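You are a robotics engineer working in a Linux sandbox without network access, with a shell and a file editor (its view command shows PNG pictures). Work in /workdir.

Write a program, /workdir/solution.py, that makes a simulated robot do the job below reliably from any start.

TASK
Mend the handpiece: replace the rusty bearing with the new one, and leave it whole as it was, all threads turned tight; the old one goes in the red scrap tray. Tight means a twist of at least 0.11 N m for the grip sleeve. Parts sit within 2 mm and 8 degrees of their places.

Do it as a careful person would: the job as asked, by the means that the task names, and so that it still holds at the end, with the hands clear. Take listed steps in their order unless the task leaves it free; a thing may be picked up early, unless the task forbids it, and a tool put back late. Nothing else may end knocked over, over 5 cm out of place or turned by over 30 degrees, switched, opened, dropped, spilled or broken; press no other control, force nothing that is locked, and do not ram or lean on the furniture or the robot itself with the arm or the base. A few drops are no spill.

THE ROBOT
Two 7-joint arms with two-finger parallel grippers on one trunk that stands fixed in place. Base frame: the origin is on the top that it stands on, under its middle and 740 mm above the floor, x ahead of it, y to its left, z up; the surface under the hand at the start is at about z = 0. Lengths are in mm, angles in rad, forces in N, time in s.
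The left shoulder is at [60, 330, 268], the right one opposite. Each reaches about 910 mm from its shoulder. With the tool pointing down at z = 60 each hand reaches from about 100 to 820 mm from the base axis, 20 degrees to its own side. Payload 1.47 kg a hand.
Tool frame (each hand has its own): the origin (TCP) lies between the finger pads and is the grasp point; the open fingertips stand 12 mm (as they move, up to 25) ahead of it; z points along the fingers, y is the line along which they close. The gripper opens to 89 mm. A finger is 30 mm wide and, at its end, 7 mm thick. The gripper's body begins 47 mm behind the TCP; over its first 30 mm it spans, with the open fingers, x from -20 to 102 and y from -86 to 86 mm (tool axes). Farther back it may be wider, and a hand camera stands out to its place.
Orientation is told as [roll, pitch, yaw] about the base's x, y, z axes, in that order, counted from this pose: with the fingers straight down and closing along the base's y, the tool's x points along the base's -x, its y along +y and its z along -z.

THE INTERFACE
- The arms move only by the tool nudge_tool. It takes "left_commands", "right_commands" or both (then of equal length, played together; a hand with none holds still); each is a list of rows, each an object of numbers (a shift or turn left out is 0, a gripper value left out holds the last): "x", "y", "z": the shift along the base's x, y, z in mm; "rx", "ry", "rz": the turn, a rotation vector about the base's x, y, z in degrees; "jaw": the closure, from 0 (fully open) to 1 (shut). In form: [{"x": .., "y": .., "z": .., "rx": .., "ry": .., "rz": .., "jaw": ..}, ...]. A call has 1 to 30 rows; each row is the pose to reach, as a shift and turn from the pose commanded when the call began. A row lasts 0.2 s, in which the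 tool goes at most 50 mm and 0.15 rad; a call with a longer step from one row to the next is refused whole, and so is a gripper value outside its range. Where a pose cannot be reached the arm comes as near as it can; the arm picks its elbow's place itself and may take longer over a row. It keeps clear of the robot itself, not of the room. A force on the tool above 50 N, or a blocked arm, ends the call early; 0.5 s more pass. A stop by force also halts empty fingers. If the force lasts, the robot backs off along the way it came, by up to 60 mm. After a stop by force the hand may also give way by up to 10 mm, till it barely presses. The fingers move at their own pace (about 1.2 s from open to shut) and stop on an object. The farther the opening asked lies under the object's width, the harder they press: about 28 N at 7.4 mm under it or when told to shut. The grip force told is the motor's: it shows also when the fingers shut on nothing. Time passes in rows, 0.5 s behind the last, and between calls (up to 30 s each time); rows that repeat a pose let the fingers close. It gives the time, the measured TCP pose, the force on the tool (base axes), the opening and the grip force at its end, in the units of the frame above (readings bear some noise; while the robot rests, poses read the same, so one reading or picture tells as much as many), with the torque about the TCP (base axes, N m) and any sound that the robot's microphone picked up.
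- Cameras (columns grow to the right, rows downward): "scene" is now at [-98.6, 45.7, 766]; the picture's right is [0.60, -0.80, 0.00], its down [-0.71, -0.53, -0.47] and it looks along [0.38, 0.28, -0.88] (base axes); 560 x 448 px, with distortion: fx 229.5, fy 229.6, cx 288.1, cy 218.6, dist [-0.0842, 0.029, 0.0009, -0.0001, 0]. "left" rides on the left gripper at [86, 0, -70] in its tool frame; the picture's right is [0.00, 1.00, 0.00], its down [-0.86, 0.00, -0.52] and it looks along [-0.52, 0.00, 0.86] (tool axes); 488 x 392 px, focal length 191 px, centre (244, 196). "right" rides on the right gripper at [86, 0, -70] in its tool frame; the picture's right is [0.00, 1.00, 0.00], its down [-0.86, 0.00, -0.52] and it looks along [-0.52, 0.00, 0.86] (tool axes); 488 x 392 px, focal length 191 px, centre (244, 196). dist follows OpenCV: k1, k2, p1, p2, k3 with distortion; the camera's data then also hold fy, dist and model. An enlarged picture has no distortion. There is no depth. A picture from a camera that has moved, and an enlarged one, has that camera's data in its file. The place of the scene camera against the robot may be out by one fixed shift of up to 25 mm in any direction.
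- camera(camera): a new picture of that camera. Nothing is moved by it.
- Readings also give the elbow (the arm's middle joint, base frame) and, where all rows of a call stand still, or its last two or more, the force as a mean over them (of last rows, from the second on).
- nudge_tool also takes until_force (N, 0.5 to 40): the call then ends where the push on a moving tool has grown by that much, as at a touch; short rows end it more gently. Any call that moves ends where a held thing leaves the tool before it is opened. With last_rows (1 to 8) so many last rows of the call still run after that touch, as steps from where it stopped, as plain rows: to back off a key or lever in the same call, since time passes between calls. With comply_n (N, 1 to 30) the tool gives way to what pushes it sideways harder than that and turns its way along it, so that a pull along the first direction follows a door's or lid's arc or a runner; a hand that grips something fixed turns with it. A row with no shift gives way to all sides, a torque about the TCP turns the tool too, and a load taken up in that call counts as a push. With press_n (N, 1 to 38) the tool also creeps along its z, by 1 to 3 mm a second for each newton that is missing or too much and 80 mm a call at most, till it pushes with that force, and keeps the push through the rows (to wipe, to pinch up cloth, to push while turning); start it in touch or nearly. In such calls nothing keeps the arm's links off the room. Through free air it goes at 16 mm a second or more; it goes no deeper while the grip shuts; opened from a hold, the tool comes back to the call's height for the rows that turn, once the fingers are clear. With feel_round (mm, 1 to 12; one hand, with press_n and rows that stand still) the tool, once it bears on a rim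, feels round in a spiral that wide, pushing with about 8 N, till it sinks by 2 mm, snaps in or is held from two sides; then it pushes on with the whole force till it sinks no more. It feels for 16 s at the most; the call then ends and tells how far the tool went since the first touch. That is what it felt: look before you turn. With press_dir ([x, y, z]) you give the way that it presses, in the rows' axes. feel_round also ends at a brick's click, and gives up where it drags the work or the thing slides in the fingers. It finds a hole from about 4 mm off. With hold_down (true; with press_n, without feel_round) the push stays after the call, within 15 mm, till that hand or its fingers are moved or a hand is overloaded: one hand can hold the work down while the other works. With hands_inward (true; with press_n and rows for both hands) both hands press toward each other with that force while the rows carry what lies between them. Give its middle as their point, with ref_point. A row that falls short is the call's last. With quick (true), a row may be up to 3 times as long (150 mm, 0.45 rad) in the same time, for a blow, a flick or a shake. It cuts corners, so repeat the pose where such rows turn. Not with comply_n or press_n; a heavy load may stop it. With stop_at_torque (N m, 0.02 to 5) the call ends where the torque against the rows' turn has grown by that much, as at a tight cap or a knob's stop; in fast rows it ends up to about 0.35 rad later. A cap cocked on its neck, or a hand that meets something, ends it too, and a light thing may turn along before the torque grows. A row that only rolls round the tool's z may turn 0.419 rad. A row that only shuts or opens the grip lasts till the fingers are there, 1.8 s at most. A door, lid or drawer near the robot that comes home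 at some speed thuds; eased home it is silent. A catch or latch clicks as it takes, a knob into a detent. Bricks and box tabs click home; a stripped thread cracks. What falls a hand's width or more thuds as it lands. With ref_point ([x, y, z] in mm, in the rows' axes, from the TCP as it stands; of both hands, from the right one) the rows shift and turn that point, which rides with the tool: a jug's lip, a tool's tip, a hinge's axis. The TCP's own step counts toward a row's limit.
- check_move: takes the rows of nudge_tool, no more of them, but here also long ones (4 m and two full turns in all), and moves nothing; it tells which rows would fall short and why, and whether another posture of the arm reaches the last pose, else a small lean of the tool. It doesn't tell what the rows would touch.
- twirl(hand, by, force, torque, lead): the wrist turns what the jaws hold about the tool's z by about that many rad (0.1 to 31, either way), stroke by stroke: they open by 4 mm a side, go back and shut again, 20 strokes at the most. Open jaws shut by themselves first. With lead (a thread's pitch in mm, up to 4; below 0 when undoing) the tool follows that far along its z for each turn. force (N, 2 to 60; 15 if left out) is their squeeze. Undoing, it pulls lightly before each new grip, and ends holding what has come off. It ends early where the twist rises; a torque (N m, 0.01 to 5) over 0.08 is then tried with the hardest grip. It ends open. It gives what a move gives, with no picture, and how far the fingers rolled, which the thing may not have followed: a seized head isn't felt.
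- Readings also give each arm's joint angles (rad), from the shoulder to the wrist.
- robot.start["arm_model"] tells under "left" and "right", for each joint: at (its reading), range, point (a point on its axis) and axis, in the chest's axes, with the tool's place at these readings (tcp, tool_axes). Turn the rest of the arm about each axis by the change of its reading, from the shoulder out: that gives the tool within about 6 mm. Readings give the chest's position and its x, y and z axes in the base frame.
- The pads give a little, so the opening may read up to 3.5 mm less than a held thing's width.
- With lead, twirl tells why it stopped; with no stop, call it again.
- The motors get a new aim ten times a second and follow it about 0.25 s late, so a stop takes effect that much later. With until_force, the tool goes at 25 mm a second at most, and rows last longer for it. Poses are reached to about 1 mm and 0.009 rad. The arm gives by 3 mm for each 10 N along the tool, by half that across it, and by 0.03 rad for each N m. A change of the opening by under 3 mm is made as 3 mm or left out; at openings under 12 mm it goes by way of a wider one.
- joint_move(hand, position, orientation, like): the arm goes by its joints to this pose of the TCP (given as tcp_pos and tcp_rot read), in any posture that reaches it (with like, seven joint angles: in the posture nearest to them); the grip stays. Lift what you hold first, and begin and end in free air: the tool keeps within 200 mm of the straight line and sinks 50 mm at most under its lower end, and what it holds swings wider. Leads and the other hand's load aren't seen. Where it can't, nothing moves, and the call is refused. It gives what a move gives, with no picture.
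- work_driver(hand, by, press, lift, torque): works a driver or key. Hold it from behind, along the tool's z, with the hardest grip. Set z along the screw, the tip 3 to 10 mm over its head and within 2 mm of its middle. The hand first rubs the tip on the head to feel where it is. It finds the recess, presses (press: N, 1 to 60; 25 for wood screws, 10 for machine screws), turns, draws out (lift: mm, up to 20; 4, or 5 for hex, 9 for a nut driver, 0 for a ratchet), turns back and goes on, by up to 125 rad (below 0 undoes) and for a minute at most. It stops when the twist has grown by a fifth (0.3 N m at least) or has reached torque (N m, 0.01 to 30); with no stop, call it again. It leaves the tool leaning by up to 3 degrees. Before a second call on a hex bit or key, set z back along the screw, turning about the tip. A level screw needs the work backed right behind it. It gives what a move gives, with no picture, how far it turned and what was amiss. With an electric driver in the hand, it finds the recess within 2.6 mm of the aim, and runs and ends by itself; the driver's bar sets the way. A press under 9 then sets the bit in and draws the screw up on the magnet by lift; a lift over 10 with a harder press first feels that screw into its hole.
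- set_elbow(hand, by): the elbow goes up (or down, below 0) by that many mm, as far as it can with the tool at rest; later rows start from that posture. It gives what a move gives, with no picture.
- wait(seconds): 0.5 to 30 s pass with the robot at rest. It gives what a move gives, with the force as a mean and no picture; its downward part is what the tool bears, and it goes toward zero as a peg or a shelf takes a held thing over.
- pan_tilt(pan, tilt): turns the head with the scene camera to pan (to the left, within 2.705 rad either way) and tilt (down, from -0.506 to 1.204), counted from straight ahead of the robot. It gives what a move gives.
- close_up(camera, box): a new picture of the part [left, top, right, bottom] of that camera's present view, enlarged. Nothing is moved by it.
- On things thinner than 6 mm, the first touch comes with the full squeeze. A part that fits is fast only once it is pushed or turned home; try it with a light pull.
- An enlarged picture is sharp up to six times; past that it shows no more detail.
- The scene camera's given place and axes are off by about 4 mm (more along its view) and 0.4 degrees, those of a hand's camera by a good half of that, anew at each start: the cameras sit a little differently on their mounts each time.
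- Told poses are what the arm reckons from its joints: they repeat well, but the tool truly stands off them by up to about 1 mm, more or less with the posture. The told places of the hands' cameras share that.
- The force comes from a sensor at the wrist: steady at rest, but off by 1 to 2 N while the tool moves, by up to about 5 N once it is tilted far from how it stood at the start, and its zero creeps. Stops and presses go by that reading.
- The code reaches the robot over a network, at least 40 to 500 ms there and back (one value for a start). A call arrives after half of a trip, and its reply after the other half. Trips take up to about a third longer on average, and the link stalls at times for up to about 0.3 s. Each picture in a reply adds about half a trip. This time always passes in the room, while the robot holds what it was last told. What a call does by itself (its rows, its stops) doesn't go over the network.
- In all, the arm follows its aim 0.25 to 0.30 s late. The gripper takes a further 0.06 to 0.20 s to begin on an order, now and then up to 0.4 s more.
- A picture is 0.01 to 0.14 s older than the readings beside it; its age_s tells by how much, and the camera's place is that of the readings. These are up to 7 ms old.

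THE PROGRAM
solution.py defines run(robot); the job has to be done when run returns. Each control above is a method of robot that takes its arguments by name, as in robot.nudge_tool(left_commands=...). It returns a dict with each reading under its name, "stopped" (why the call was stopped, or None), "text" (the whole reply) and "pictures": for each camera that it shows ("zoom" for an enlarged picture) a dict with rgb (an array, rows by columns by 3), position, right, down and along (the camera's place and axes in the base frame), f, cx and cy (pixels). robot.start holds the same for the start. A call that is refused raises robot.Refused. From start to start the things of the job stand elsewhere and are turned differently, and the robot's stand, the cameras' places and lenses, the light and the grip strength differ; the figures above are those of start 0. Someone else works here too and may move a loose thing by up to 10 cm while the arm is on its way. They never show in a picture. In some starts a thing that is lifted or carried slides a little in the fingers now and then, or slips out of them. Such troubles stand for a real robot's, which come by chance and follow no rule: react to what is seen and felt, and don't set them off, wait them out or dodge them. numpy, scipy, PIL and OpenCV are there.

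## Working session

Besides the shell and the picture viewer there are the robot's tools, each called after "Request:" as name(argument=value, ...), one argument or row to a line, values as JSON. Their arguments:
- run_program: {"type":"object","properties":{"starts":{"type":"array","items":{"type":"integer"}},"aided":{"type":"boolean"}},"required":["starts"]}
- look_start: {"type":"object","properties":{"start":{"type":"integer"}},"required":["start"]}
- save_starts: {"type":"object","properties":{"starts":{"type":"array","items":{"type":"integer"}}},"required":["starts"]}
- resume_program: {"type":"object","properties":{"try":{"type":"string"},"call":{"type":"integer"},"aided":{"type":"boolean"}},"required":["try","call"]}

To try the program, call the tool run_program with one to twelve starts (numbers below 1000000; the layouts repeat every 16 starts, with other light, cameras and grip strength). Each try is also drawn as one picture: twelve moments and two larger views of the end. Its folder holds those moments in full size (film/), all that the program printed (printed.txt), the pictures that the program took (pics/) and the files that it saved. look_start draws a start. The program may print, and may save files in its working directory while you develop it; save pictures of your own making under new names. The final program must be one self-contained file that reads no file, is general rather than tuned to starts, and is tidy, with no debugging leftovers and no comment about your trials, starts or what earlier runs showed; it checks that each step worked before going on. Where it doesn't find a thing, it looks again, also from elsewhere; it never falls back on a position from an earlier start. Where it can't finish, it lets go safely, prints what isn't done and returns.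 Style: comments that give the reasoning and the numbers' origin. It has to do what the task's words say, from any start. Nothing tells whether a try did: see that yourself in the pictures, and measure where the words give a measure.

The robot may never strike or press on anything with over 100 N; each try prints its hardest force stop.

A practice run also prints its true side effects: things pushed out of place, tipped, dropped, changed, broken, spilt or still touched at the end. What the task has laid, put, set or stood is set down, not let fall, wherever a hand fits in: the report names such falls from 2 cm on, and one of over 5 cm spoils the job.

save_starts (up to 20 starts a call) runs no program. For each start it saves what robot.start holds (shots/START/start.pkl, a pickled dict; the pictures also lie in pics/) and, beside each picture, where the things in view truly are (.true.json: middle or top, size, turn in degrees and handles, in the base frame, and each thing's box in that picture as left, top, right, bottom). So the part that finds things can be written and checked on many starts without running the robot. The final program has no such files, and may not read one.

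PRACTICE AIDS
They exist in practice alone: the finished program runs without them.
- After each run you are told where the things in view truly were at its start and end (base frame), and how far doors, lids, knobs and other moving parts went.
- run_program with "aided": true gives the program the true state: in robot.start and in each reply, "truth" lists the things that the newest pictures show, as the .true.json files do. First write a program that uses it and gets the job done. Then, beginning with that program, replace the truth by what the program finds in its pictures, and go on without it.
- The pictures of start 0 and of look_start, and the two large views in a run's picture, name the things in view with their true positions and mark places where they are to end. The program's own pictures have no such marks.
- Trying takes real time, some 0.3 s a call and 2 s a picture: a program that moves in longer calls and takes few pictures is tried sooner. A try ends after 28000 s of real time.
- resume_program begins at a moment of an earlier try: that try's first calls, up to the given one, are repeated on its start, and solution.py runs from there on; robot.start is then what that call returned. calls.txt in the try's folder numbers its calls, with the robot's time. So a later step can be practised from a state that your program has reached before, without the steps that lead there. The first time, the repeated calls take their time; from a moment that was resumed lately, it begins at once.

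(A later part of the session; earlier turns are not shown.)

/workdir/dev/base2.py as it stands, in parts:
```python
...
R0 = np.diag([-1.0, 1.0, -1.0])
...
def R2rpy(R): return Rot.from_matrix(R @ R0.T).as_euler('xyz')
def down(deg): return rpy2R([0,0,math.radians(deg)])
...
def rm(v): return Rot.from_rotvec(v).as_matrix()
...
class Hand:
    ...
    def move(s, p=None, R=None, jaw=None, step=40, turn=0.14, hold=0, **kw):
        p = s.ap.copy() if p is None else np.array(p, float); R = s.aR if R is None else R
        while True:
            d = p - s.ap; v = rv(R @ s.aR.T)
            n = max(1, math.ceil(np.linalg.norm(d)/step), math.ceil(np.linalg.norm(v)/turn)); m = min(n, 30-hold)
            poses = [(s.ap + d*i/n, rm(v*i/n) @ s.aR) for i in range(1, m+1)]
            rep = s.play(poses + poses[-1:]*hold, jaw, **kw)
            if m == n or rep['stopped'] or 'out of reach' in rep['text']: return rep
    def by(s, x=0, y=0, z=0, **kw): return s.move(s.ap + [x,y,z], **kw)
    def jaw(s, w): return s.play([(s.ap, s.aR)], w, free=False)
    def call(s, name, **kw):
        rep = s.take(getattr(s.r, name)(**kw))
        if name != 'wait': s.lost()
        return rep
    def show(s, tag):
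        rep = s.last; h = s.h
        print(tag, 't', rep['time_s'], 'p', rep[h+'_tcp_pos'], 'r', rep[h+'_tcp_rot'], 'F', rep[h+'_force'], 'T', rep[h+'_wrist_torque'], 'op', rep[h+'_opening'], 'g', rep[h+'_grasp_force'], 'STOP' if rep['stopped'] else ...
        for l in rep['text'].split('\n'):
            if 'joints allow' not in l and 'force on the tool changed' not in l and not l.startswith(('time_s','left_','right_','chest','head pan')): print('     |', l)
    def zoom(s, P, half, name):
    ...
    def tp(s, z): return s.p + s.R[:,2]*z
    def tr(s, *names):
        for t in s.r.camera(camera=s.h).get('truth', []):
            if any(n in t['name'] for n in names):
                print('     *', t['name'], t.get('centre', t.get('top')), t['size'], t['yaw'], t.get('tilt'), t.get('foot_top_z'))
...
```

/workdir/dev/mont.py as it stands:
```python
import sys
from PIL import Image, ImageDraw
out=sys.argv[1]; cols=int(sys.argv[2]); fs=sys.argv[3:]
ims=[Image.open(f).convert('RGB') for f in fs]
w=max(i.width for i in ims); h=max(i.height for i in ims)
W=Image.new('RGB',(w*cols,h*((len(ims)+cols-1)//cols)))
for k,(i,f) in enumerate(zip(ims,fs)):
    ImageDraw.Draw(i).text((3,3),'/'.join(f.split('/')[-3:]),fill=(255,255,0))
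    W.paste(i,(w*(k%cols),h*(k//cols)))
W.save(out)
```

Request:
resume_program(
  try="runs/016_start0",
  call=180,
  aided=true,
)

```text
start 0: the program ran to its end; ended at 451 s after 116 calls; force stops 0; side effects: hp rusty is still touched; picture: runs/019_start0/film.png
truly, at the start (base frame, mm): new bearing middle [158.0, 237.0, 21.0], turned -82.0 degrees; trimming bur middle [265.0, 172.0, 169.0], turned -90.0 degrees; grip sleeve middle [265.0, 172.0, 118.0], turned -90.0 degrees; dust cap middle [265.0, 172.0, 156.0], turned -90.0 degrees; scrap top [225.0, 88.0, 4.0], turned -18.0 degrees; red scrap tray middle [225.0, 88.0, 10.0], turned -18.0 degrees; yellow lower cast middle [249.0, -57.0, 17.0], turned -90.0 degrees; handpiece leaflet middle [584.0, 172.0, 133.0], turned -90.0 degrees
truly, at the end (base frame, mm): new bearing middle [158.0, 237.0, 21.0], turned -82.0 degrees; brass collar middle [350.0, 50.0, 4.0], turned -91.0 degrees; trimming bur middle [197.0, 220.0, 36.0], turned -89.0 degrees; grip sleeve middle [350.0, 190.0, 32.0], turned -90.0 degrees; dust cap middle [350.0, 109.0, 5.0], turned -91.0 degrees; rusty bearing middle [265.0, 172.0, 157.0], turned -90.0 degrees; scrap top [225.0, 88.0, 4.0], turned -18.0 degrees; red scrap tray middle [225.0, 88.0, 10.0], turned -18.0 degrees; parts board middle [177.0, 218.0, 13.0], turned -82.0 degrees; yellow lower cast middle [249.0, -57.0, 17.0], turned -90.0 degrees; handpiece leaflet middle [584.0, 172.0, 133.0], turned -90.0 degrees; upper articulator frame middle [403.0, -100.0, 10.0], turned -90.0 degrees; black mounting plate middle [250.0, -152.0, 7.0], turned -90.0 degrees
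up 123.9:-3.3(4) 123.9:-4.9(3) 124.0:-10.1(1) 127.3:-11.0(1) 128.2:-11.2(1) 129.7:-11.1(0) 131.2:-10.9(1) 132.8:-11.3(0) 134.3:-11.3(0) 135.8:-11.0(2) 137.2:-11.4(0) 139.1:-10.9(1) 140.7:-11.4(1) 142.1:-11.1(0) 143.5:-11.4(0) 144.6:-11.7(2) 146.0:-11.8(1) 147.6:-11.4(0) 149.1:-11.5(1) 150.5:-11.2(1) 151.9:-11.2(0) 153.7:-11.4(0)
down 153.8:-9.8(0) 153.8:-4.4(1) 153.8:1.6(2) 153.8:3.8(3) 153.8:5.6(4) 153.8:8.2(3) 153.7:11.5(4) 153.7:12.6(2) 153.7:14.0(3) 152.4:14.1(0) 152.2:15.6(1) 150.6:16.4(2) 149.1:16.3(2) 148.0:16.2(2) 146.4:16.0(0) 144.9:15.4(1) 143.3:16.0(2) 142.8:16.3(1) 142.7:18.2(2) 139.4:16.0(0) 137.8:16.2(1) 136.5:15.8(1) 134.9:16.3(1) 133.3:15.9(1) 131.4:16.1(1) 130.3:16.1(1) 128.2:15.8(0) 127.4:16.3(1) 125.7:16.5(1) 124.1:16.4(1) 123.0:17.6(1) 123.0:18.8(1) 121.4:18.9(1) 119.8:18.8(1) 118.9:18.9(1) 117.4:18.6(0)
     * rusty bearing [265.0, 172.0, 127.0] [13.0, 12.0, 5.0] -90.0 0 [124.0, 129.0]
up 117.4:15.7(2) 117.3:12.9(2) 117.3:9.1(5) 117.3:7.2(3) 117.3:3.5(5) 117.3:0.7(5) 117.4:-2.1(6) 117.4:-4.2(4) 117.4:-6.8(5) 117.4:-9.9(6) 117.5:-12.7(5) 119.1:-12.6(3) 124.0:-12.3(3) 126.8:-12.6(3) 129.0:-12.6(3) 130.9:-12.1(3) 133.6:-11.7(2) 135.8:-11.3(1) 137.8:-11.2(2) 139.8:-11.9(1) 141.6:-11.7(1) 143.5:-11.5(1) 147.3:-9.3(1) 147.4:-11.7(2) 150.5:-10.5(1) 156.7:-0.6(0) 157.6:-0.3(0) 159.3:-0.2(0) 161.3:0.1(0) 163.7:-0.7(0)
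down 162.5:-0.2(0) 161.6:-0.1(0) 160.6:-0.3(0) 159.5:-0.4(0) 158.4:-0.3(0) 157.5:-0.2(0) 156.3:0.2(0) 155.1:0.4(0) 154.1:-0.2(0) 153.4:0.5(0) 153.4:2.9(1) 153.4:4.9(2) 153.3:6.0(3) 153.2:7.3(2) 153.2:8.6(1) 153.2:10.3(2) 153.1:12.1(3) 151.7:10.4(1) 151.7:11.8(3) 151.7:12.7(1) 151.2:13.8(2) 151.0:15.6(2) 151.0:15.5(2) 149.4:14.0(1) 148.5:14.6(0) 148.3:15.9(1)
     * rusty bearing [265.0, 172.0, 157.0] [13.0, 12.0, 5.0] -90.0 0 [155.0, 160.0]
```

```bash
cd /workdir; tail -1 runs/018_start0/calls.txt; cat >> dev/base2.py <<'EOF'
def go(a, dz, until, tag, off=25, fmax=19, n=40):
    out=[]
    for i in range(n):
        f = a.F
        k = 0.15 if np.hypot(f[0], f[1]) > 1 else 0
        a.by(x=k*f[0], y=k*f[1], z=dz, step=1, hold=2, free=False)
        out.append('%.1f:%.1f(%.0f)'%(a.p[2]-off, a.F[2], np.hypot(*a.F[:2])) + (' '+str(a.last.get('heard')) if a.last.get('heard') else ''))
        if (a.p[2]-off-until)*dz > 0 or abs(a.F[2])>fmax: break
    print(tag, ' '.join(out))
EOF
cat dev/base2.py > solution.py; cat >> solution.py <<'EOF'
def run(robot):
    a = Hand(robot, 'right'); R=down(-90)
    a.move([265,172,a.p[2]+0.5],R,free=False); a.jaw(20); a.show('open'); a.move([265,172,192],R); a.move([265,172,191]); a.zoom([265,172,160],33,'h0'); a.jaw(7.5); a.show('shut')
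    a.move([265,172,180],step=1,until_force=3); a.show('touch'); a.zoom([265,172,160],33,'h1')
    go(a,-2,120,'push',fmax=35)
    a.show('end'); a.tr('new')
    a.by(z=15,free=False); a.jaw(24); a.move([265,172,200],R); a.move([265,172,220])
    # collar
    a.move([350,50,220]); a.move([350,50,40]); a.move([350,50,26]); a.jaw(0); a.show('collar'); a.move([350,50,220]); a.move([265,172,220]); a.move([265,172,190])
    a.move([265,172,150],step=1.5,until_force=3); a.show('collar on'); a.tr('collar'); a.jaw(24); a.move([265,172,220])
    # sleeve
    a.move([350,190,220],jaw=40); a.move([350,190,60]); a.move([350,190,32]); a.jaw(0); a.show('sleeve'); a.move([350,190,215]); a.move([265,172,215]); a.tr('sleeve'); a.move([265,172,200])
    a.move([265,172,110],step=3,until_force=3); a.show('sleeve on'); a.tr('sleeve')
EOF
```

```text
253 403.2 s camera
```

Request:
resume_program(
  try="runs/018_start0",
  call=253,
  aided=true,
)

```text
start 0: the program ran to its end; ended at 490 s after 63 calls; force stops 0; side effects: hp grip is still touched; picture: runs/020_start0/film.png
truly, at the start (base frame, mm): new bearing middle [158.0, 237.0, 21.0], turned -82.0 degrees; trimming bur middle [265.0, 172.0, 169.0], turned -90.0 degrees; grip sleeve middle [265.0, 172.0, 118.0], turned -90.0 degrees; dust cap middle [265.0, 172.0, 156.0], turned -90.0 degrees; scrap top [225.0, 88.0, 4.0], turned -18.0 degrees; red scrap tray middle [225.0, 88.0, 10.0], turned -18.0 degrees; yellow lower cast middle [249.0, -57.0, 17.0], turned -90.0 degrees; handpiece leaflet middle [584.0, 172.0, 133.0], turned -90.0 degrees
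truly, at the end (base frame, mm): new bearing middle [265.0, 172.0, 127.0], turned -89.0 degrees; trimming bur middle [197.0, 220.0, 36.0], turned -89.0 degrees; grip sleeve middle [265.0, 171.0, 135.0], turned -90.0 degrees; dust cap middle [350.0, 109.0, 5.0], turned -91.0 degrees; rusty bearing middle [225.0, 80.0, 7.0], turned -90.0 degrees; scrap top [225.0, 88.0, 4.0], turned -18.0 degrees; red scrap tray middle [225.0, 88.0, 10.0], turned -18.0 degrees; parts board middle [177.0, 218.0, 13.0], turned -82.0 degrees; yellow lower cast middle [249.0, -57.0, 17.0], turned -90.0 degrees; handpiece leaflet middle [584.0, 172.0, 133.0], turned -90.0 degrees; upper articulator frame middle [403.0, -100.0, 10.0], turned -90.0 degrees; black mounting plate middle [250.0, -152.0, 7.0], turned -90.0 degrees
open t 405.7 p [265.0, 172.1, 178.4] r [0.0, 0.005, -1.576] F [0.1, -0.3, -0.5] T [0.05, 0.01, 0.0] op 20.3 g 0.1 
shut t 408.8 p [264.9, 170.9, 188.4] r [-0.002, -0.007, -1.576] F [-0.1, -0.2, -0.3] T [0.04, -0.02, 0.0] op 6.8 g 0.0 
touch t 410.0 p [265.0, 170.9, 187.6] r [-0.002, -0.007, -1.576] F [-0.3, -0.4, 0.1] T [0.05, -0.03, 0.0] op 6.8 g 0.1 STOP
push 162.4:3.5(2) 162.4:6.4(2) 162.3:10.0(4) 162.3:13.5(6) 162.2:15.8(4) 162.2:18.8(6) 162.0:19.6(3) 161.2:21.5(3) 160.1:21.3(2) 158.0:21.7(2) 155.9:21.9(2) 153.6:21.4(0) 151.3:21.7(1) 149.1:21.3(1) 148.2:21.4(0) 147.1:22.6(1) 144.3:21.5(1) 142.3:21.3(1) 140.2:21.2(1) 138.1:21.2(0) 135.5:21.1(1) 133.0:21.3(1) 131.8:21.0(1) 129.5:21.3(1) 128.6:22.8(2) 128.6:27.1(4) 128.5:30.3(5) 128.5:32.9(5) 128.5:36.1(5)
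end t 454.5 p [264.6, 170.9, 153.5] r [0.014, 0.018, -1.574] F [-1.3, -4.8, 36.1] T [-0.11, -0.02, 0.0] op 7.6 g 1.4 
     * new bearing [265.0, 172.0, 127.0] [13.0, 12.0, 5.0] -89.0 0 [124.0, 129.0]
collar t 464.0 p [349.5, 49.9, 25.5] r [-0.004, -0.002, -1.565] F [0.0, -0.3, 0.3] T [0.07, 0.01, -0.01] op 11.5 g 28.4 
collar on t 473.9 p [264.9, 171.8, 154.6] r [-0.004, -0.002, -1.565] F [0.1, -0.2, 0.8] T [0.0, 0.01, -0.01] op 11.5 g 27.8 STOP
     * brass collar [265.0, 172.0, 133.0] [12.0, 11.0, 8.0] -90.0 0 [129.0, 137.0]
sleeve t 481.3 p [350.1, 190.2, 31.7] r [-0.004, 0.0, -1.565] F [-0.1, -0.1, 0.1] T [0.01, 0.0, 0.0] op 23.2 g 27.9 
     * grip sleeve [265.0, 171.0, 215.0] [25.0, 24.0, 64.0] -90.0 0 [183.0, 247.0]
sleeve on t 490.4 p [265.2, 171.8, 134.4] r [-0.004, -0.002, -1.566] F [0.8, 1.7, -2.6] T [0.01, 0.05, -0.01] op 23.2 g 28.1 STOP
     * grip sleeve [265.0, 171.0, 135.0] [25.0, 24.0, 64.0] -90.0 0 [103.0, 167.0]
```

```bash
cd /workdir; tail -1 runs/020_start0/calls.txt; cat dev/base2.py > solution.py; cat >> solution.py <<'EOF'
def run(robot):
    a = Hand(robot, 'right'); R=down(-90)
    go(a,-1,85,'push',off=31.7,fmax=9)
    a.show('end'); a.tr('sleeve')
    a.by(z=2.5,free=False,hold=2); a.show('relax')
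    a.call('twirl', hand='right', by=30, force=20, lead=1.0, torque=0.2); a.show('twirl'); a.tr('sleeve')
    a.call('twirl', hand='right', by=30, force=20, lead=1.0, torque=0.2); a.show('twirl'); a.tr('sleeve')
EOF
```

```text
316 490.4 s camera
```

Request:
resume_program(
  try="runs/020_start0",
  call=316,
  aided=true,
)

```text
start 0: the program ran to its end; ended at 601 s after 27 calls; force stops 0; side effects: none; picture: runs/021_start0/film.png
truly, at the start (base frame, mm): new bearing middle [158.0, 237.0, 21.0], turned -82.0 degrees; trimming bur middle [265.0, 172.0, 169.0], turned -90.0 degrees; grip sleeve middle [265.0, 172.0, 118.0], turned -90.0 degrees; dust cap middle [265.0, 172.0, 156.0], turned -90.0 degrees; scrap top [225.0, 88.0, 4.0], turned -18.0 degrees; red scrap tray middle [225.0, 88.0, 10.0], turned -18.0 degrees; yellow lower cast middle [249.0, -57.0, 17.0], turned -90.0 degrees; handpiece leaflet middle [584.0, 172.0, 133.0], turned -90.0 degrees
truly, at the end (base frame, mm): trimming bur middle [197.0, 220.0, 36.0], turned -89.0 degrees; grip sleeve middle [265.0, 172.0, 118.0], turned -90.0 degrees; dust cap middle [350.0, 109.0, 5.0], turned -91.0 degrees; scrap top [225.0, 88.0, 4.0], turned -18.0 degrees; red scrap tray middle [225.0, 88.0, 10.0], turned -18.0 degrees; parts board middle [177.0, 218.0, 13.0], turned -82.0 degrees; yellow lower cast middle [249.0, -57.0, 17.0], turned -90.0 degrees; handpiece leaflet middle [584.0, 172.0, 133.0], turned -90.0 degrees; upper articulator frame middle [403.0, -100.0, 10.0], turned -90.0 degrees; black mounting plate middle [250.0, -152.0, 7.0], turned -90.0 degrees
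push 102.4:-2.8(1) 102.4:0.0(0) 102.4:2.4(1) 99.9:-0.2(0) 99.8:-0.2(0) 98.3:-0.4(0) 97.3:-0.2(0) 95.9:-0.1(1) 94.9:-0.3(1) 93.7:-0.3(1) 92.8:-0.4(0) 92.8:-0.4(1) 91.4:-0.1(0) 90.4:-0.1(0) 89.2:0.0(0) 89.1:2.5(1) 89.1:4.0(2) 89.1:6.1(3) 89.1:7.2(2) 89.1:8.5(2) 89.1:10.5(3)
end t 517.0 p [265.2, 172.5, 120.8] r [-0.002, 0.003, -1.567] F [-1.4, -3.1, 10.5] T [-0.06, 0.08, -0.03] op 23.2 g 27.8 
     * grip sleeve [265.0, 172.0, 121.0] [25.0, 24.0, 64.0] -90.0 0 [89.0, 153.0]
relax t 518.3 p [265.2, 172.5, 120.8] r [-0.002, 0.003, -1.565] F [-0.6, -1.2, 6.8] T [0.01, 0.07, -0.01] op 23.2 g 27.8 
twirl t 580.6 p [264.0, 171.8, 118.1] r [-0.009, -0.012, 1.572] F [-0.7, -0.2, 0.0] T [0.02, -0.09, -0.01] op 35.6 g 0.1 
     | fingers rolled: 18.85
     | strokes: 7
     * grip sleeve [265.0, 172.0, 118.0] [25.0, 24.0, 64.0] -89.0 0 [86.0, 150.0]
twirl t 600.5 p [265.1, 171.7, 118.3] r [0.0, 0.01, -1.604] F [-0.1, -0.1, 0.0] T [0.02, -0.01, -0.01] op 35.6 g 0.0 STOP
     | fingers rolled: 0.017
     | strokes: 2
     | stopped: the twist at the wrist rose to the torque asked for
     * grip sleeve [265.0, 172.0, 118.0] [25.0, 24.0, 64.0] -90.0 0 [86.0, 150.0]
```

```bash
cd /workdir; tail -1 runs/021_start0/calls.txt; cat dev/base2.py > solution.py; cat >> solution.py <<'EOF'
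def run(robot):
    a = Hand(robot, 'right'); R=down(-90)
    a.move([265,172,200],R); a.zoom([265,172,155],33,'i0'); a.move([265,172,220],jaw=24)
    a.move([350,109.5,220]); a.move([350,109.5,40]); a.move([350,109.5,25.7]); a.jaw(0); a.show('cap'); a.move([350,109.5,220]); a.move([265,172,220]); a.move([265,172,192]); a.zoom(a.tp(22),33,'i1')
    a.move([265,172,170],step=1,until_force=3); a.show('cap on'); a.tr('cap')
    go(a,-1,150,'push',off=25.7,fmax=12); a.tr('cap')
    a.move([265,172,a.p[2]+0.3],R,free=False); a.jaw(24); a.move([265,172,200],R); a.zoom([265,172,160],33,'i2'); a.jaw(3); a.move([265,172,180],step=1,until_force=3); a.show('touch')
    go(a,-1,150,'press',fmax=33); a.tr('cap')
    a.by(z=25,free=False); a.zoom([265,172,160],33,'i3'); a.move([265,172,220],R,jaw=20)
    a.move([197,220.5,220]); a.move([197,220.5,90]); a.zoom([197,220.5,45],33,'i4'); a.move([197,220.5,70]); a.jaw(0); a.show('bur'); a.by(z=30,step=5); a.tr('bur'); a.move([197,220.5,250]); a.move([265,172,250]); a.move([265,172,226]); a.zoom([265,172,175],33,'i5'); a.tr('bur')
    a.move([265,172,198],step=1,until_force=3); a.show('bur in'); a.tr('bur')
    go(a,-1,140,'push',off=60,fmax=8); a.tr('bur')
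    a.move([265,172,a.p[2]+0.3],R,free=False); a.jaw(20); a.by(z=30); a.tr('bur'); a.zoom([265,172,175],33,'i6')
EOF
```

```text
343 600.6 s camera
```

Request:
resume_program(
  try="runs/021_start0",
  call=343,
  aided=true,
)

```text
start 0: the program ran to its end; ended at 707 s after 89 calls; force stops 0; side effects: none; picture: runs/022_start0/film.png
truly, at the start (base frame, mm): new bearing middle [158.0, 237.0, 21.0], turned -82.0 degrees; trimming bur middle [265.0, 172.0, 169.0], turned -90.0 degrees; grip sleeve middle [265.0, 172.0, 118.0], turned -90.0 degrees; dust cap middle [265.0, 172.0, 156.0], turned -90.0 degrees; scrap top [225.0, 88.0, 4.0], turned -18.0 degrees; red scrap tray middle [225.0, 88.0, 10.0], turned -18.0 degrees; yellow lower cast middle [249.0, -57.0, 17.0], turned -90.0 degrees; handpiece leaflet middle [584.0, 172.0, 133.0], turned -90.0 degrees
truly, at the end (base frame, mm): trimming bur middle [265.0, 172.0, 169.0], turned -90.0 degrees; grip sleeve middle [265.0, 172.0, 118.0], turned -90.0 degrees; dust cap middle [265.0, 172.0, 156.0], turned -90.0 degrees; rusty bearing middle [225.0, 80.0, 7.0], turned -90.0 degrees; scrap top [225.0, 88.0, 4.0], turned -18.0 degrees; red scrap tray middle [225.0, 88.0, 10.0], turned -18.0 degrees; parts board middle [177.0, 217.0, 13.0], turned -82.0 degrees; yellow lower cast middle [249.0, -57.0, 17.0], turned -90.0 degrees; handpiece leaflet middle [584.0, 172.0, 133.0], turned -90.0 degrees; upper articulator frame middle [403.0, -100.0, 10.0], turned -90.0 degrees; black mounting plate middle [250.0, -152.0, 7.0], turned -90.0 degrees
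cap t 608.3 p [349.6, 109.5, 25.9] r [0.0, -0.004, -1.569] F [0.2, -0.2, 0.1] T [0.03, 0.04, -0.01] op 12.4 g 28.1 
cap on t 616.0 p [265.3, 172.5, 177.7] r [0.0, -0.004, -1.569] F [-0.2, 0.0, 0.9] T [-0.02, -0.01, 0.01] op 12.4 g 27.7 STOP
     * dust cap [265.0, 172.0, 157.0] [13.0, 13.0, 10.0] -90.0 0 [152.0, 162.0]
push 151.9:2.7(0) 151.9:4.6(1) 151.9:6.5(2) 151.9:6.6(1) 151.9:8.2(1) 151.8:10.1(1) 151.8:11.9(3) 151.8:13.5(3)
     * dust cap [265.0, 172.0, 157.0] [13.0, 13.0, 10.0] -90.0 1 [152.0, 162.0]
touch t 634.5 p [265.6, 172.7, 186.6] r [0.004, 0.002, -1.568] F [-0.4, -0.1, 0.3] T [0.04, -0.05, 0.0] op 0.0 g 1.8 STOP
press 161.6:4.0(2) 161.6:2.8(1) 161.5:4.5(2) 161.5:6.2(3) 161.5:7.3(1) 161.4:8.9(2) 161.4:10.9(3) 161.4:12.2(3) 161.4:12.8(2) 161.3:14.3(3) 161.3:16.5(3) 161.3:17.4(2) 161.2:19.0(3) 161.2:20.0(2) 161.2:21.8(3) 161.2:22.8(3) 161.1:23.9(2) 160.8:25.4(2) 160.2:26.8(3) snap 160.2:27.6(3) 160.2:29.5(4) 160.2:29.5(1) 160.2:30.9(2) 160.2:32.9(3) 160.2:33.5(2)
     * dust cap [265.0, 172.0, 156.0] [13.0, 13.0, 10.0] -90.0 0 [151.0, 161.0]
bur t 677.4 p [197.4, 221.2, 69.6] r [0.002, 0.003, -1.573] F [-0.2, -0.2, 0.0] T [0.05, -0.02, 0.0] op 4.9 g 26.2 
     * trimming bur [197.0, 219.0, 65.0] [6.0, 6.0, 52.0] -89.0 2 [39.0, 92.0]
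     * trimming bur [265.0, 170.0, 191.0] [6.0, 6.0, 52.0] -89.0 2 [165.0, 217.0]
bur in t 687.9 p [265.0, 172.2, 208.4] r [0.002, 0.003, -1.573] F [-0.2, 1.5, -0.6] T [0.04, -0.06, -0.01] op 4.9 g 25.8 STOP
     * trimming bur [265.0, 171.0, 175.0] [6.0, 6.0, 52.0] -89.0 3 [149.0, 201.0]
push 148.5:0.2(0) 148.0:2.3(0) 147.1:3.6(0) 146.7:3.5(0) 145.9:3.6(0) 144.4:3.2(1) 143.1:3.3(1) 142.9:3.2(3) 142.4:6.0(1) 142.5:5.4(1) 142.4:7.2(1) 142.4:8.3(1)
     * trimming bur [265.0, 172.0, 169.0] [6.0, 6.0, 52.0] -90.0 1 [143.0, 195.0]
     * trimming bur [265.0, 172.0, 169.0] [6.0, 6.0, 52.0] -90.0 0 [143.0, 195.0]
```

```bash
cd /workdir
cat >> dev/base2.py <<'EOF'
SH = {'left': np.array([60,330.]), 'right': np.array([60,-330.])}
def wrap(a): return (a+np.pi)%(2*np.pi)-np.pi
def jmove(a, p, beta, pitch=0):
    d = np.array(p[:2])-SH[a.h]; az = math.atan2(d[1], d[0]); s = 1 if a.h=='right' else -1
    R = rm([0,0,beta-np.pi]) @ rm([0,pitch,0]) @ R0
    like = [s*az, 0, 0, 1.5, 0, 1.6, -s*wrap(beta-az)]
    return a.call('joint_move', hand=a.h, position=[float(v) for v in p], orientation=[float(v) for v in R2rpy(R)], like=[float(v) for v in like])
def snap(a, name):
    rep = a.r.camera(camera=a.h); pic = rep['pictures'][a.h]; pic['pose']=(a.p,a.R); pic['truth']=rep.get('truth'); pic['w']=a.w
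    pickle.dump(pic, open(name+'.pkl','wb')); cv2.imwrite(name+'.png', np.array(pic['rgb'])[..., ::-1]); return pic
EOF
cat dev/base2.py > solution.py; cat >> solution.py <<'EOF'
def run(robot):
    L = Hand(robot,'left'); Rr = Hand(robot,'right'); out=[]
    jmove(Rr,[400,-450,450],0.0); out.append(Rr.last['right_joint angles'])
    jmove(L,[330,420,420],np.radians(150),0.35); out.append(L.last['left_joint angles'])
    snap(L,'sl')
    jmove(L,[60,760,480],np.radians(90)); out.append(L.last['left_joint angles'])
    jmove(Rr,[300,100,420],np.radians(180),0.35); out.append(Rr.last['right_joint angles'])
    snap(Rr,'sr')
    open('out.txt','w').write(str(out))
EOF
```

```text
(no output)
```

Request:
run_program(
  starts=[0,1,3,4,7,9,10,11],
  aided=true,
)

```text
start 0: the program ran to its end; ended at 11 s after 6 calls; force stops 0; side effects: none; picture: runs/023_start0/film.png
truly, at the start (base frame, mm): new bearing middle [158.0, 237.0, 21.0], turned -82.0 degrees; trimming bur middle [265.0, 172.0, 169.0], turned -90.0 degrees; grip sleeve middle [265.0, 172.0, 118.0], turned -90.0 degrees; dust cap middle [265.0, 172.0, 156.0], turned -90.0 degrees; scrap top [225.0, 88.0, 4.0], turned -18.0 degrees; red scrap tray middle [225.0, 88.0, 10.0], turned -18.0 degrees; yellow lower cast middle [249.0, -57.0, 17.0], turned -90.0 degrees; handpiece leaflet middle [584.0, 172.0, 133.0], turned -90.0 degrees
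truly, at the end (base frame, mm): trimming bur middle [265.0, 172.0, 169.0], turned -90.0 degrees; grip sleeve middle [265.0, 172.0, 118.0], turned -90.0 degrees; dust cap middle [265.0, 172.0, 156.0], turned -90.0 degrees; scrap top [225.0, 88.0, 4.0], turned -18.0 degrees; red scrap tray middle [225.0, 88.0, 10.0], turned -18.0 degrees; yellow lower cast middle [249.0, -57.0, 17.0], turned -90.0 degrees; handpiece leaflet middle [584.0, 172.0, 133.0], turned -90.0 degrees; parts board middle [177.0, 218.0, 13.0], turned -82.0 degrees

start 1: the program ran to its end; ended at 12 s after 6 calls; force stops 0; side effects: none; picture: runs/023_start1/film.png
truly, at the start (base frame, mm): trimming bur middle [265.0, 172.0, 169.0], turned -90.0 degrees; grip sleeve middle [265.0, 172.0, 118.0], turned -90.0 degrees; dust cap middle [265.0, 172.0, 156.0], turned -90.0 degrees; scrap top [187.0, 152.0, 4.0], turned -180.0 degrees; handpiece leaflet middle [586.0, 171.0, 133.0], turned -90.0 degrees; upper articulator frame middle [403.0, -100.0, 10.0], turned -90.0 degrees; yellow lower cast middle [249.0, -57.0, 17.0], turned -90.0 degrees; articulator leaflet middle [629.0, -270.0, 133.0], turned -90.0 degrees
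truly, at the end (base frame, mm): trimming bur middle [265.0, 172.0, 169.0], turned -90.0 degrees; grip sleeve middle [265.0, 172.0, 118.0], turned -90.0 degrees; dust cap middle [265.0, 172.0, 156.0], turned -90.0 degrees; scrap top [187.0, 152.0, 4.0], turned -180.0 degrees; red scrap tray middle [187.0, 152.0, 10.0], turned -180.0 degrees; yellow lower cast middle [249.0, -57.0, 17.0], turned -90.0 degrees; handpiece leaflet middle [586.0, 171.0, 133.0], turned -90.0 degrees

start 3: the program ran to its end; ended at 11 s after 6 calls; force stops 0; side effects: none; picture: runs/023_start3/film.png
truly, at the start (base frame, mm): new bearing middle [284.0, 269.0, 21.0], turned -53.0 degrees; grip sleeve middle [265.0, 172.0, 118.0], turned -90.0 degrees; dust cap middle [265.0, 172.0, 156.0], turned -90.0 degrees; scrap top [196.0, 107.0, 4.0], turned 47.0 degrees
truly, at the end (base frame, mm): trimming bur middle [265.0, 172.0, 169.0], turned -90.0 degrees; grip sleeve middle [265.0, 172.0, 118.0], turned -90.0 degrees; dust cap middle [265.0, 172.0, 156.0], turned -90.0 degrees; scrap top [196.0, 107.0, 4.0], turned 47.0 degrees; red scrap tray middle [196.0, 107.0, 10.0], turned 47.0 degrees; yellow lower cast middle [249.0, -57.0, 17.0], turned -90.0 degrees; handpiece leaflet middle [584.0, 172.0, 133.0], turned -90.0 degrees; parts board middle [310.0, 261.0, 13.0], turned -53.0 degrees

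start 4: the program ran to its end; ended at 14 s after 6 calls; force stops 0; side effects: none; picture: runs/023_start4/film.png
truly, at the start (base frame, mm): grip sleeve middle [215.0, 422.0, 118.0], turned -90.0 degrees; dust cap middle [215.0, 422.0, 156.0], turned -90.0 degrees; scrap top [106.0, 592.0, 4.0], turned 3.0 degrees; lower articulator frame middle [250.0, -20.0, 14.0], turned -90.0 degrees; red post middle [364.0, -136.0, 50.0], turned -90.0 degrees; articulator leaflet middle [579.0, -20.0, 133.0], turned -90.0 degrees; upper articulator frame middle [353.0, 150.0, 10.0], turned -90.0 degrees; cross bar middle [385.0, -20.0, 4.0], turned -90.0 degrees
truly, at the end (base frame, mm): trimming bur middle [215.0, 422.0, 169.0], turned -90.0 degrees; grip sleeve middle [215.0, 422.0, 118.0], turned -90.0 degrees; dust cap middle [215.0, 422.0, 156.0], turned -90.0 degrees; scrap top [106.0, 592.0, 4.0], turned 3.0 degrees; upper articulator frame middle [353.0, 150.0, 10.0], turned -90.0 degrees; black mounting plate middle [200.0, 98.0, 7.0], turned -90.0 degrees; lower articulator frame middle [250.0, -20.0, 14.0], turned -90.0 degrees; yellow lower cast middle [199.0, 193.0, 17.0], turned -90.0 degrees; cross bar middle [385.0, -20.0, 4.0], turned -90.0 degrees; red post middle [364.0, -136.0, 50.0], turned -90.0 degrees; articulator leaflet middle [579.0, -20.0, 133.0], turned -90.0 degrees

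start 7: the program ran to its end; ended at 12 s after 6 calls; force stops 0; side effects: none; picture: runs/023_start7/film.png
truly, at the start (base frame, mm): trimming bur middle [265.0, 172.0, 169.0], turned -90.0 degrees; grip sleeve middle [265.0, 172.0, 118.0], turned -90.0 degrees; dust cap middle [265.0, 172.0, 156.0], turned -90.0 degrees; scrap top [233.0, 79.0, 4.0], turned -176.0 degrees
truly, at the end (base frame, mm): trimming bur middle [265.0, 172.0, 169.0], turned -90.0 degrees; grip sleeve middle [265.0, 172.0, 118.0], turned -90.0 degrees; dust cap middle [265.0, 172.0, 156.0], turned -90.0 degrees; scrap top [233.0, 79.0, 4.0], turned -176.0 degrees; red scrap tray middle [233.0, 79.0, 10.0], turned -176.0 degrees; parts board middle [405.0, 163.0, 13.0], turned -128.0 degrees; yellow lower cast middle [249.0, -57.0, 17.0], turned -90.0 degrees

start 9: the program ran to its end; ended at 12 s after 6 calls; force stops 0; side effects: none; picture: runs/023_start9/film.png
truly, at the start (base frame, mm): trimming bur middle [165.0, 172.0, 169.0], turned -90.0 degrees; grip sleeve middle [165.0, 172.0, 118.0], turned -90.0 degrees; dust cap middle [165.0, 172.0, 156.0], turned -90.0 degrees; scrap top [223.0, 96.0, 4.0], turned -143.0 degrees; handpiece leaflet middle [507.0, 167.0, 133.0], turned -90.0 degrees; red scrap tray middle [223.0, 96.0, 10.0], turned -143.0 degrees; upper articulator frame middle [303.0, -100.0, 10.0], turned -90.0 degrees; yellow lower cast middle [149.0, -57.0, 17.0], turned -90.0 degrees
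truly, at the end (base frame, mm): trimming bur middle [165.0, 172.0, 169.0], turned -90.0 degrees; grip sleeve middle [165.0, 172.0, 118.0], turned -90.0 degrees; dust cap middle [165.0, 172.0, 156.0], turned -90.0 degrees; scrap top [223.0, 96.0, 4.0], turned -143.0 degrees; handpiece leaflet middle [507.0, 167.0, 133.0], turned -90.0 degrees; red scrap tray middle [223.0, 96.0, 10.0], turned -143.0 degrees

start 10: the program ran to its end; ended at 15 s after 6 calls; force stops 0; side effects: none; picture: runs/023_start10/film.png
truly, at the start (base frame, mm): trimming bur middle [265.0, 222.0, 169.0], turned -90.0 degrees; grip sleeve middle [265.0, 222.0, 118.0], turned -90.0 degrees; dust cap middle [265.0, 222.0, 156.0], turned -90.0 degrees; scrap top [180.0, 204.0, 4.0], turned -161.0 degrees; yellow lower cast middle [249.0, -7.0, 17.0], turned -90.0 degrees
truly, at the end (base frame, mm): trimming bur middle [265.0, 222.0, 169.0], turned -90.0 degrees; grip sleeve middle [265.0, 222.0, 118.0], turned -90.0 degrees; dust cap middle [265.0, 222.0, 156.0], turned -90.0 degrees; scrap top [180.0, 204.0, 4.0], turned -161.0 degrees; yellow lower cast middle [249.0, -7.0, 17.0], turned -90.0 degrees; red scrap tray middle [180.0, 204.0, 10.0], turned -161.0 degrees

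start 11: the program ran to its end; ended at 13 s after 6 calls; force stops 0; side effects: none; picture: runs/023_start11/film.png
truly, at the start (base frame, mm): trimming bur middle [265.0, 172.0, 169.0], turned -90.0 degrees; grip sleeve middle [265.0, 172.0, 118.0], turned -90.0 degrees; dust cap middle [265.0, 172.0, 156.0], turned -90.0 degrees; scrap top [228.0, 82.0, 4.0], turned 140.0 degrees
truly, at the end (base frame, mm): trimming bur middle [265.0, 172.0, 169.0], turned -90.0 degrees; grip sleeve middle [265.0, 172.0, 118.0], turned -90.0 degrees; dust cap middle [265.0, 172.0, 156.0], turned -90.0 degrees; scrap top [228.0, 82.0, 4.0], turned 140.0 degrees; red scrap tray middle [228.0, 82.0, 10.0], turned 140.0 degrees; parts board middle [347.0, 210.0, 13.0], turned -64.0 degrees; yellow lower cast middle [249.0, -57.0, 17.0], turned -90.0 degrees; handpiece leaflet middle [584.0, 172.0, 133.0], turned -90.0 degrees
```

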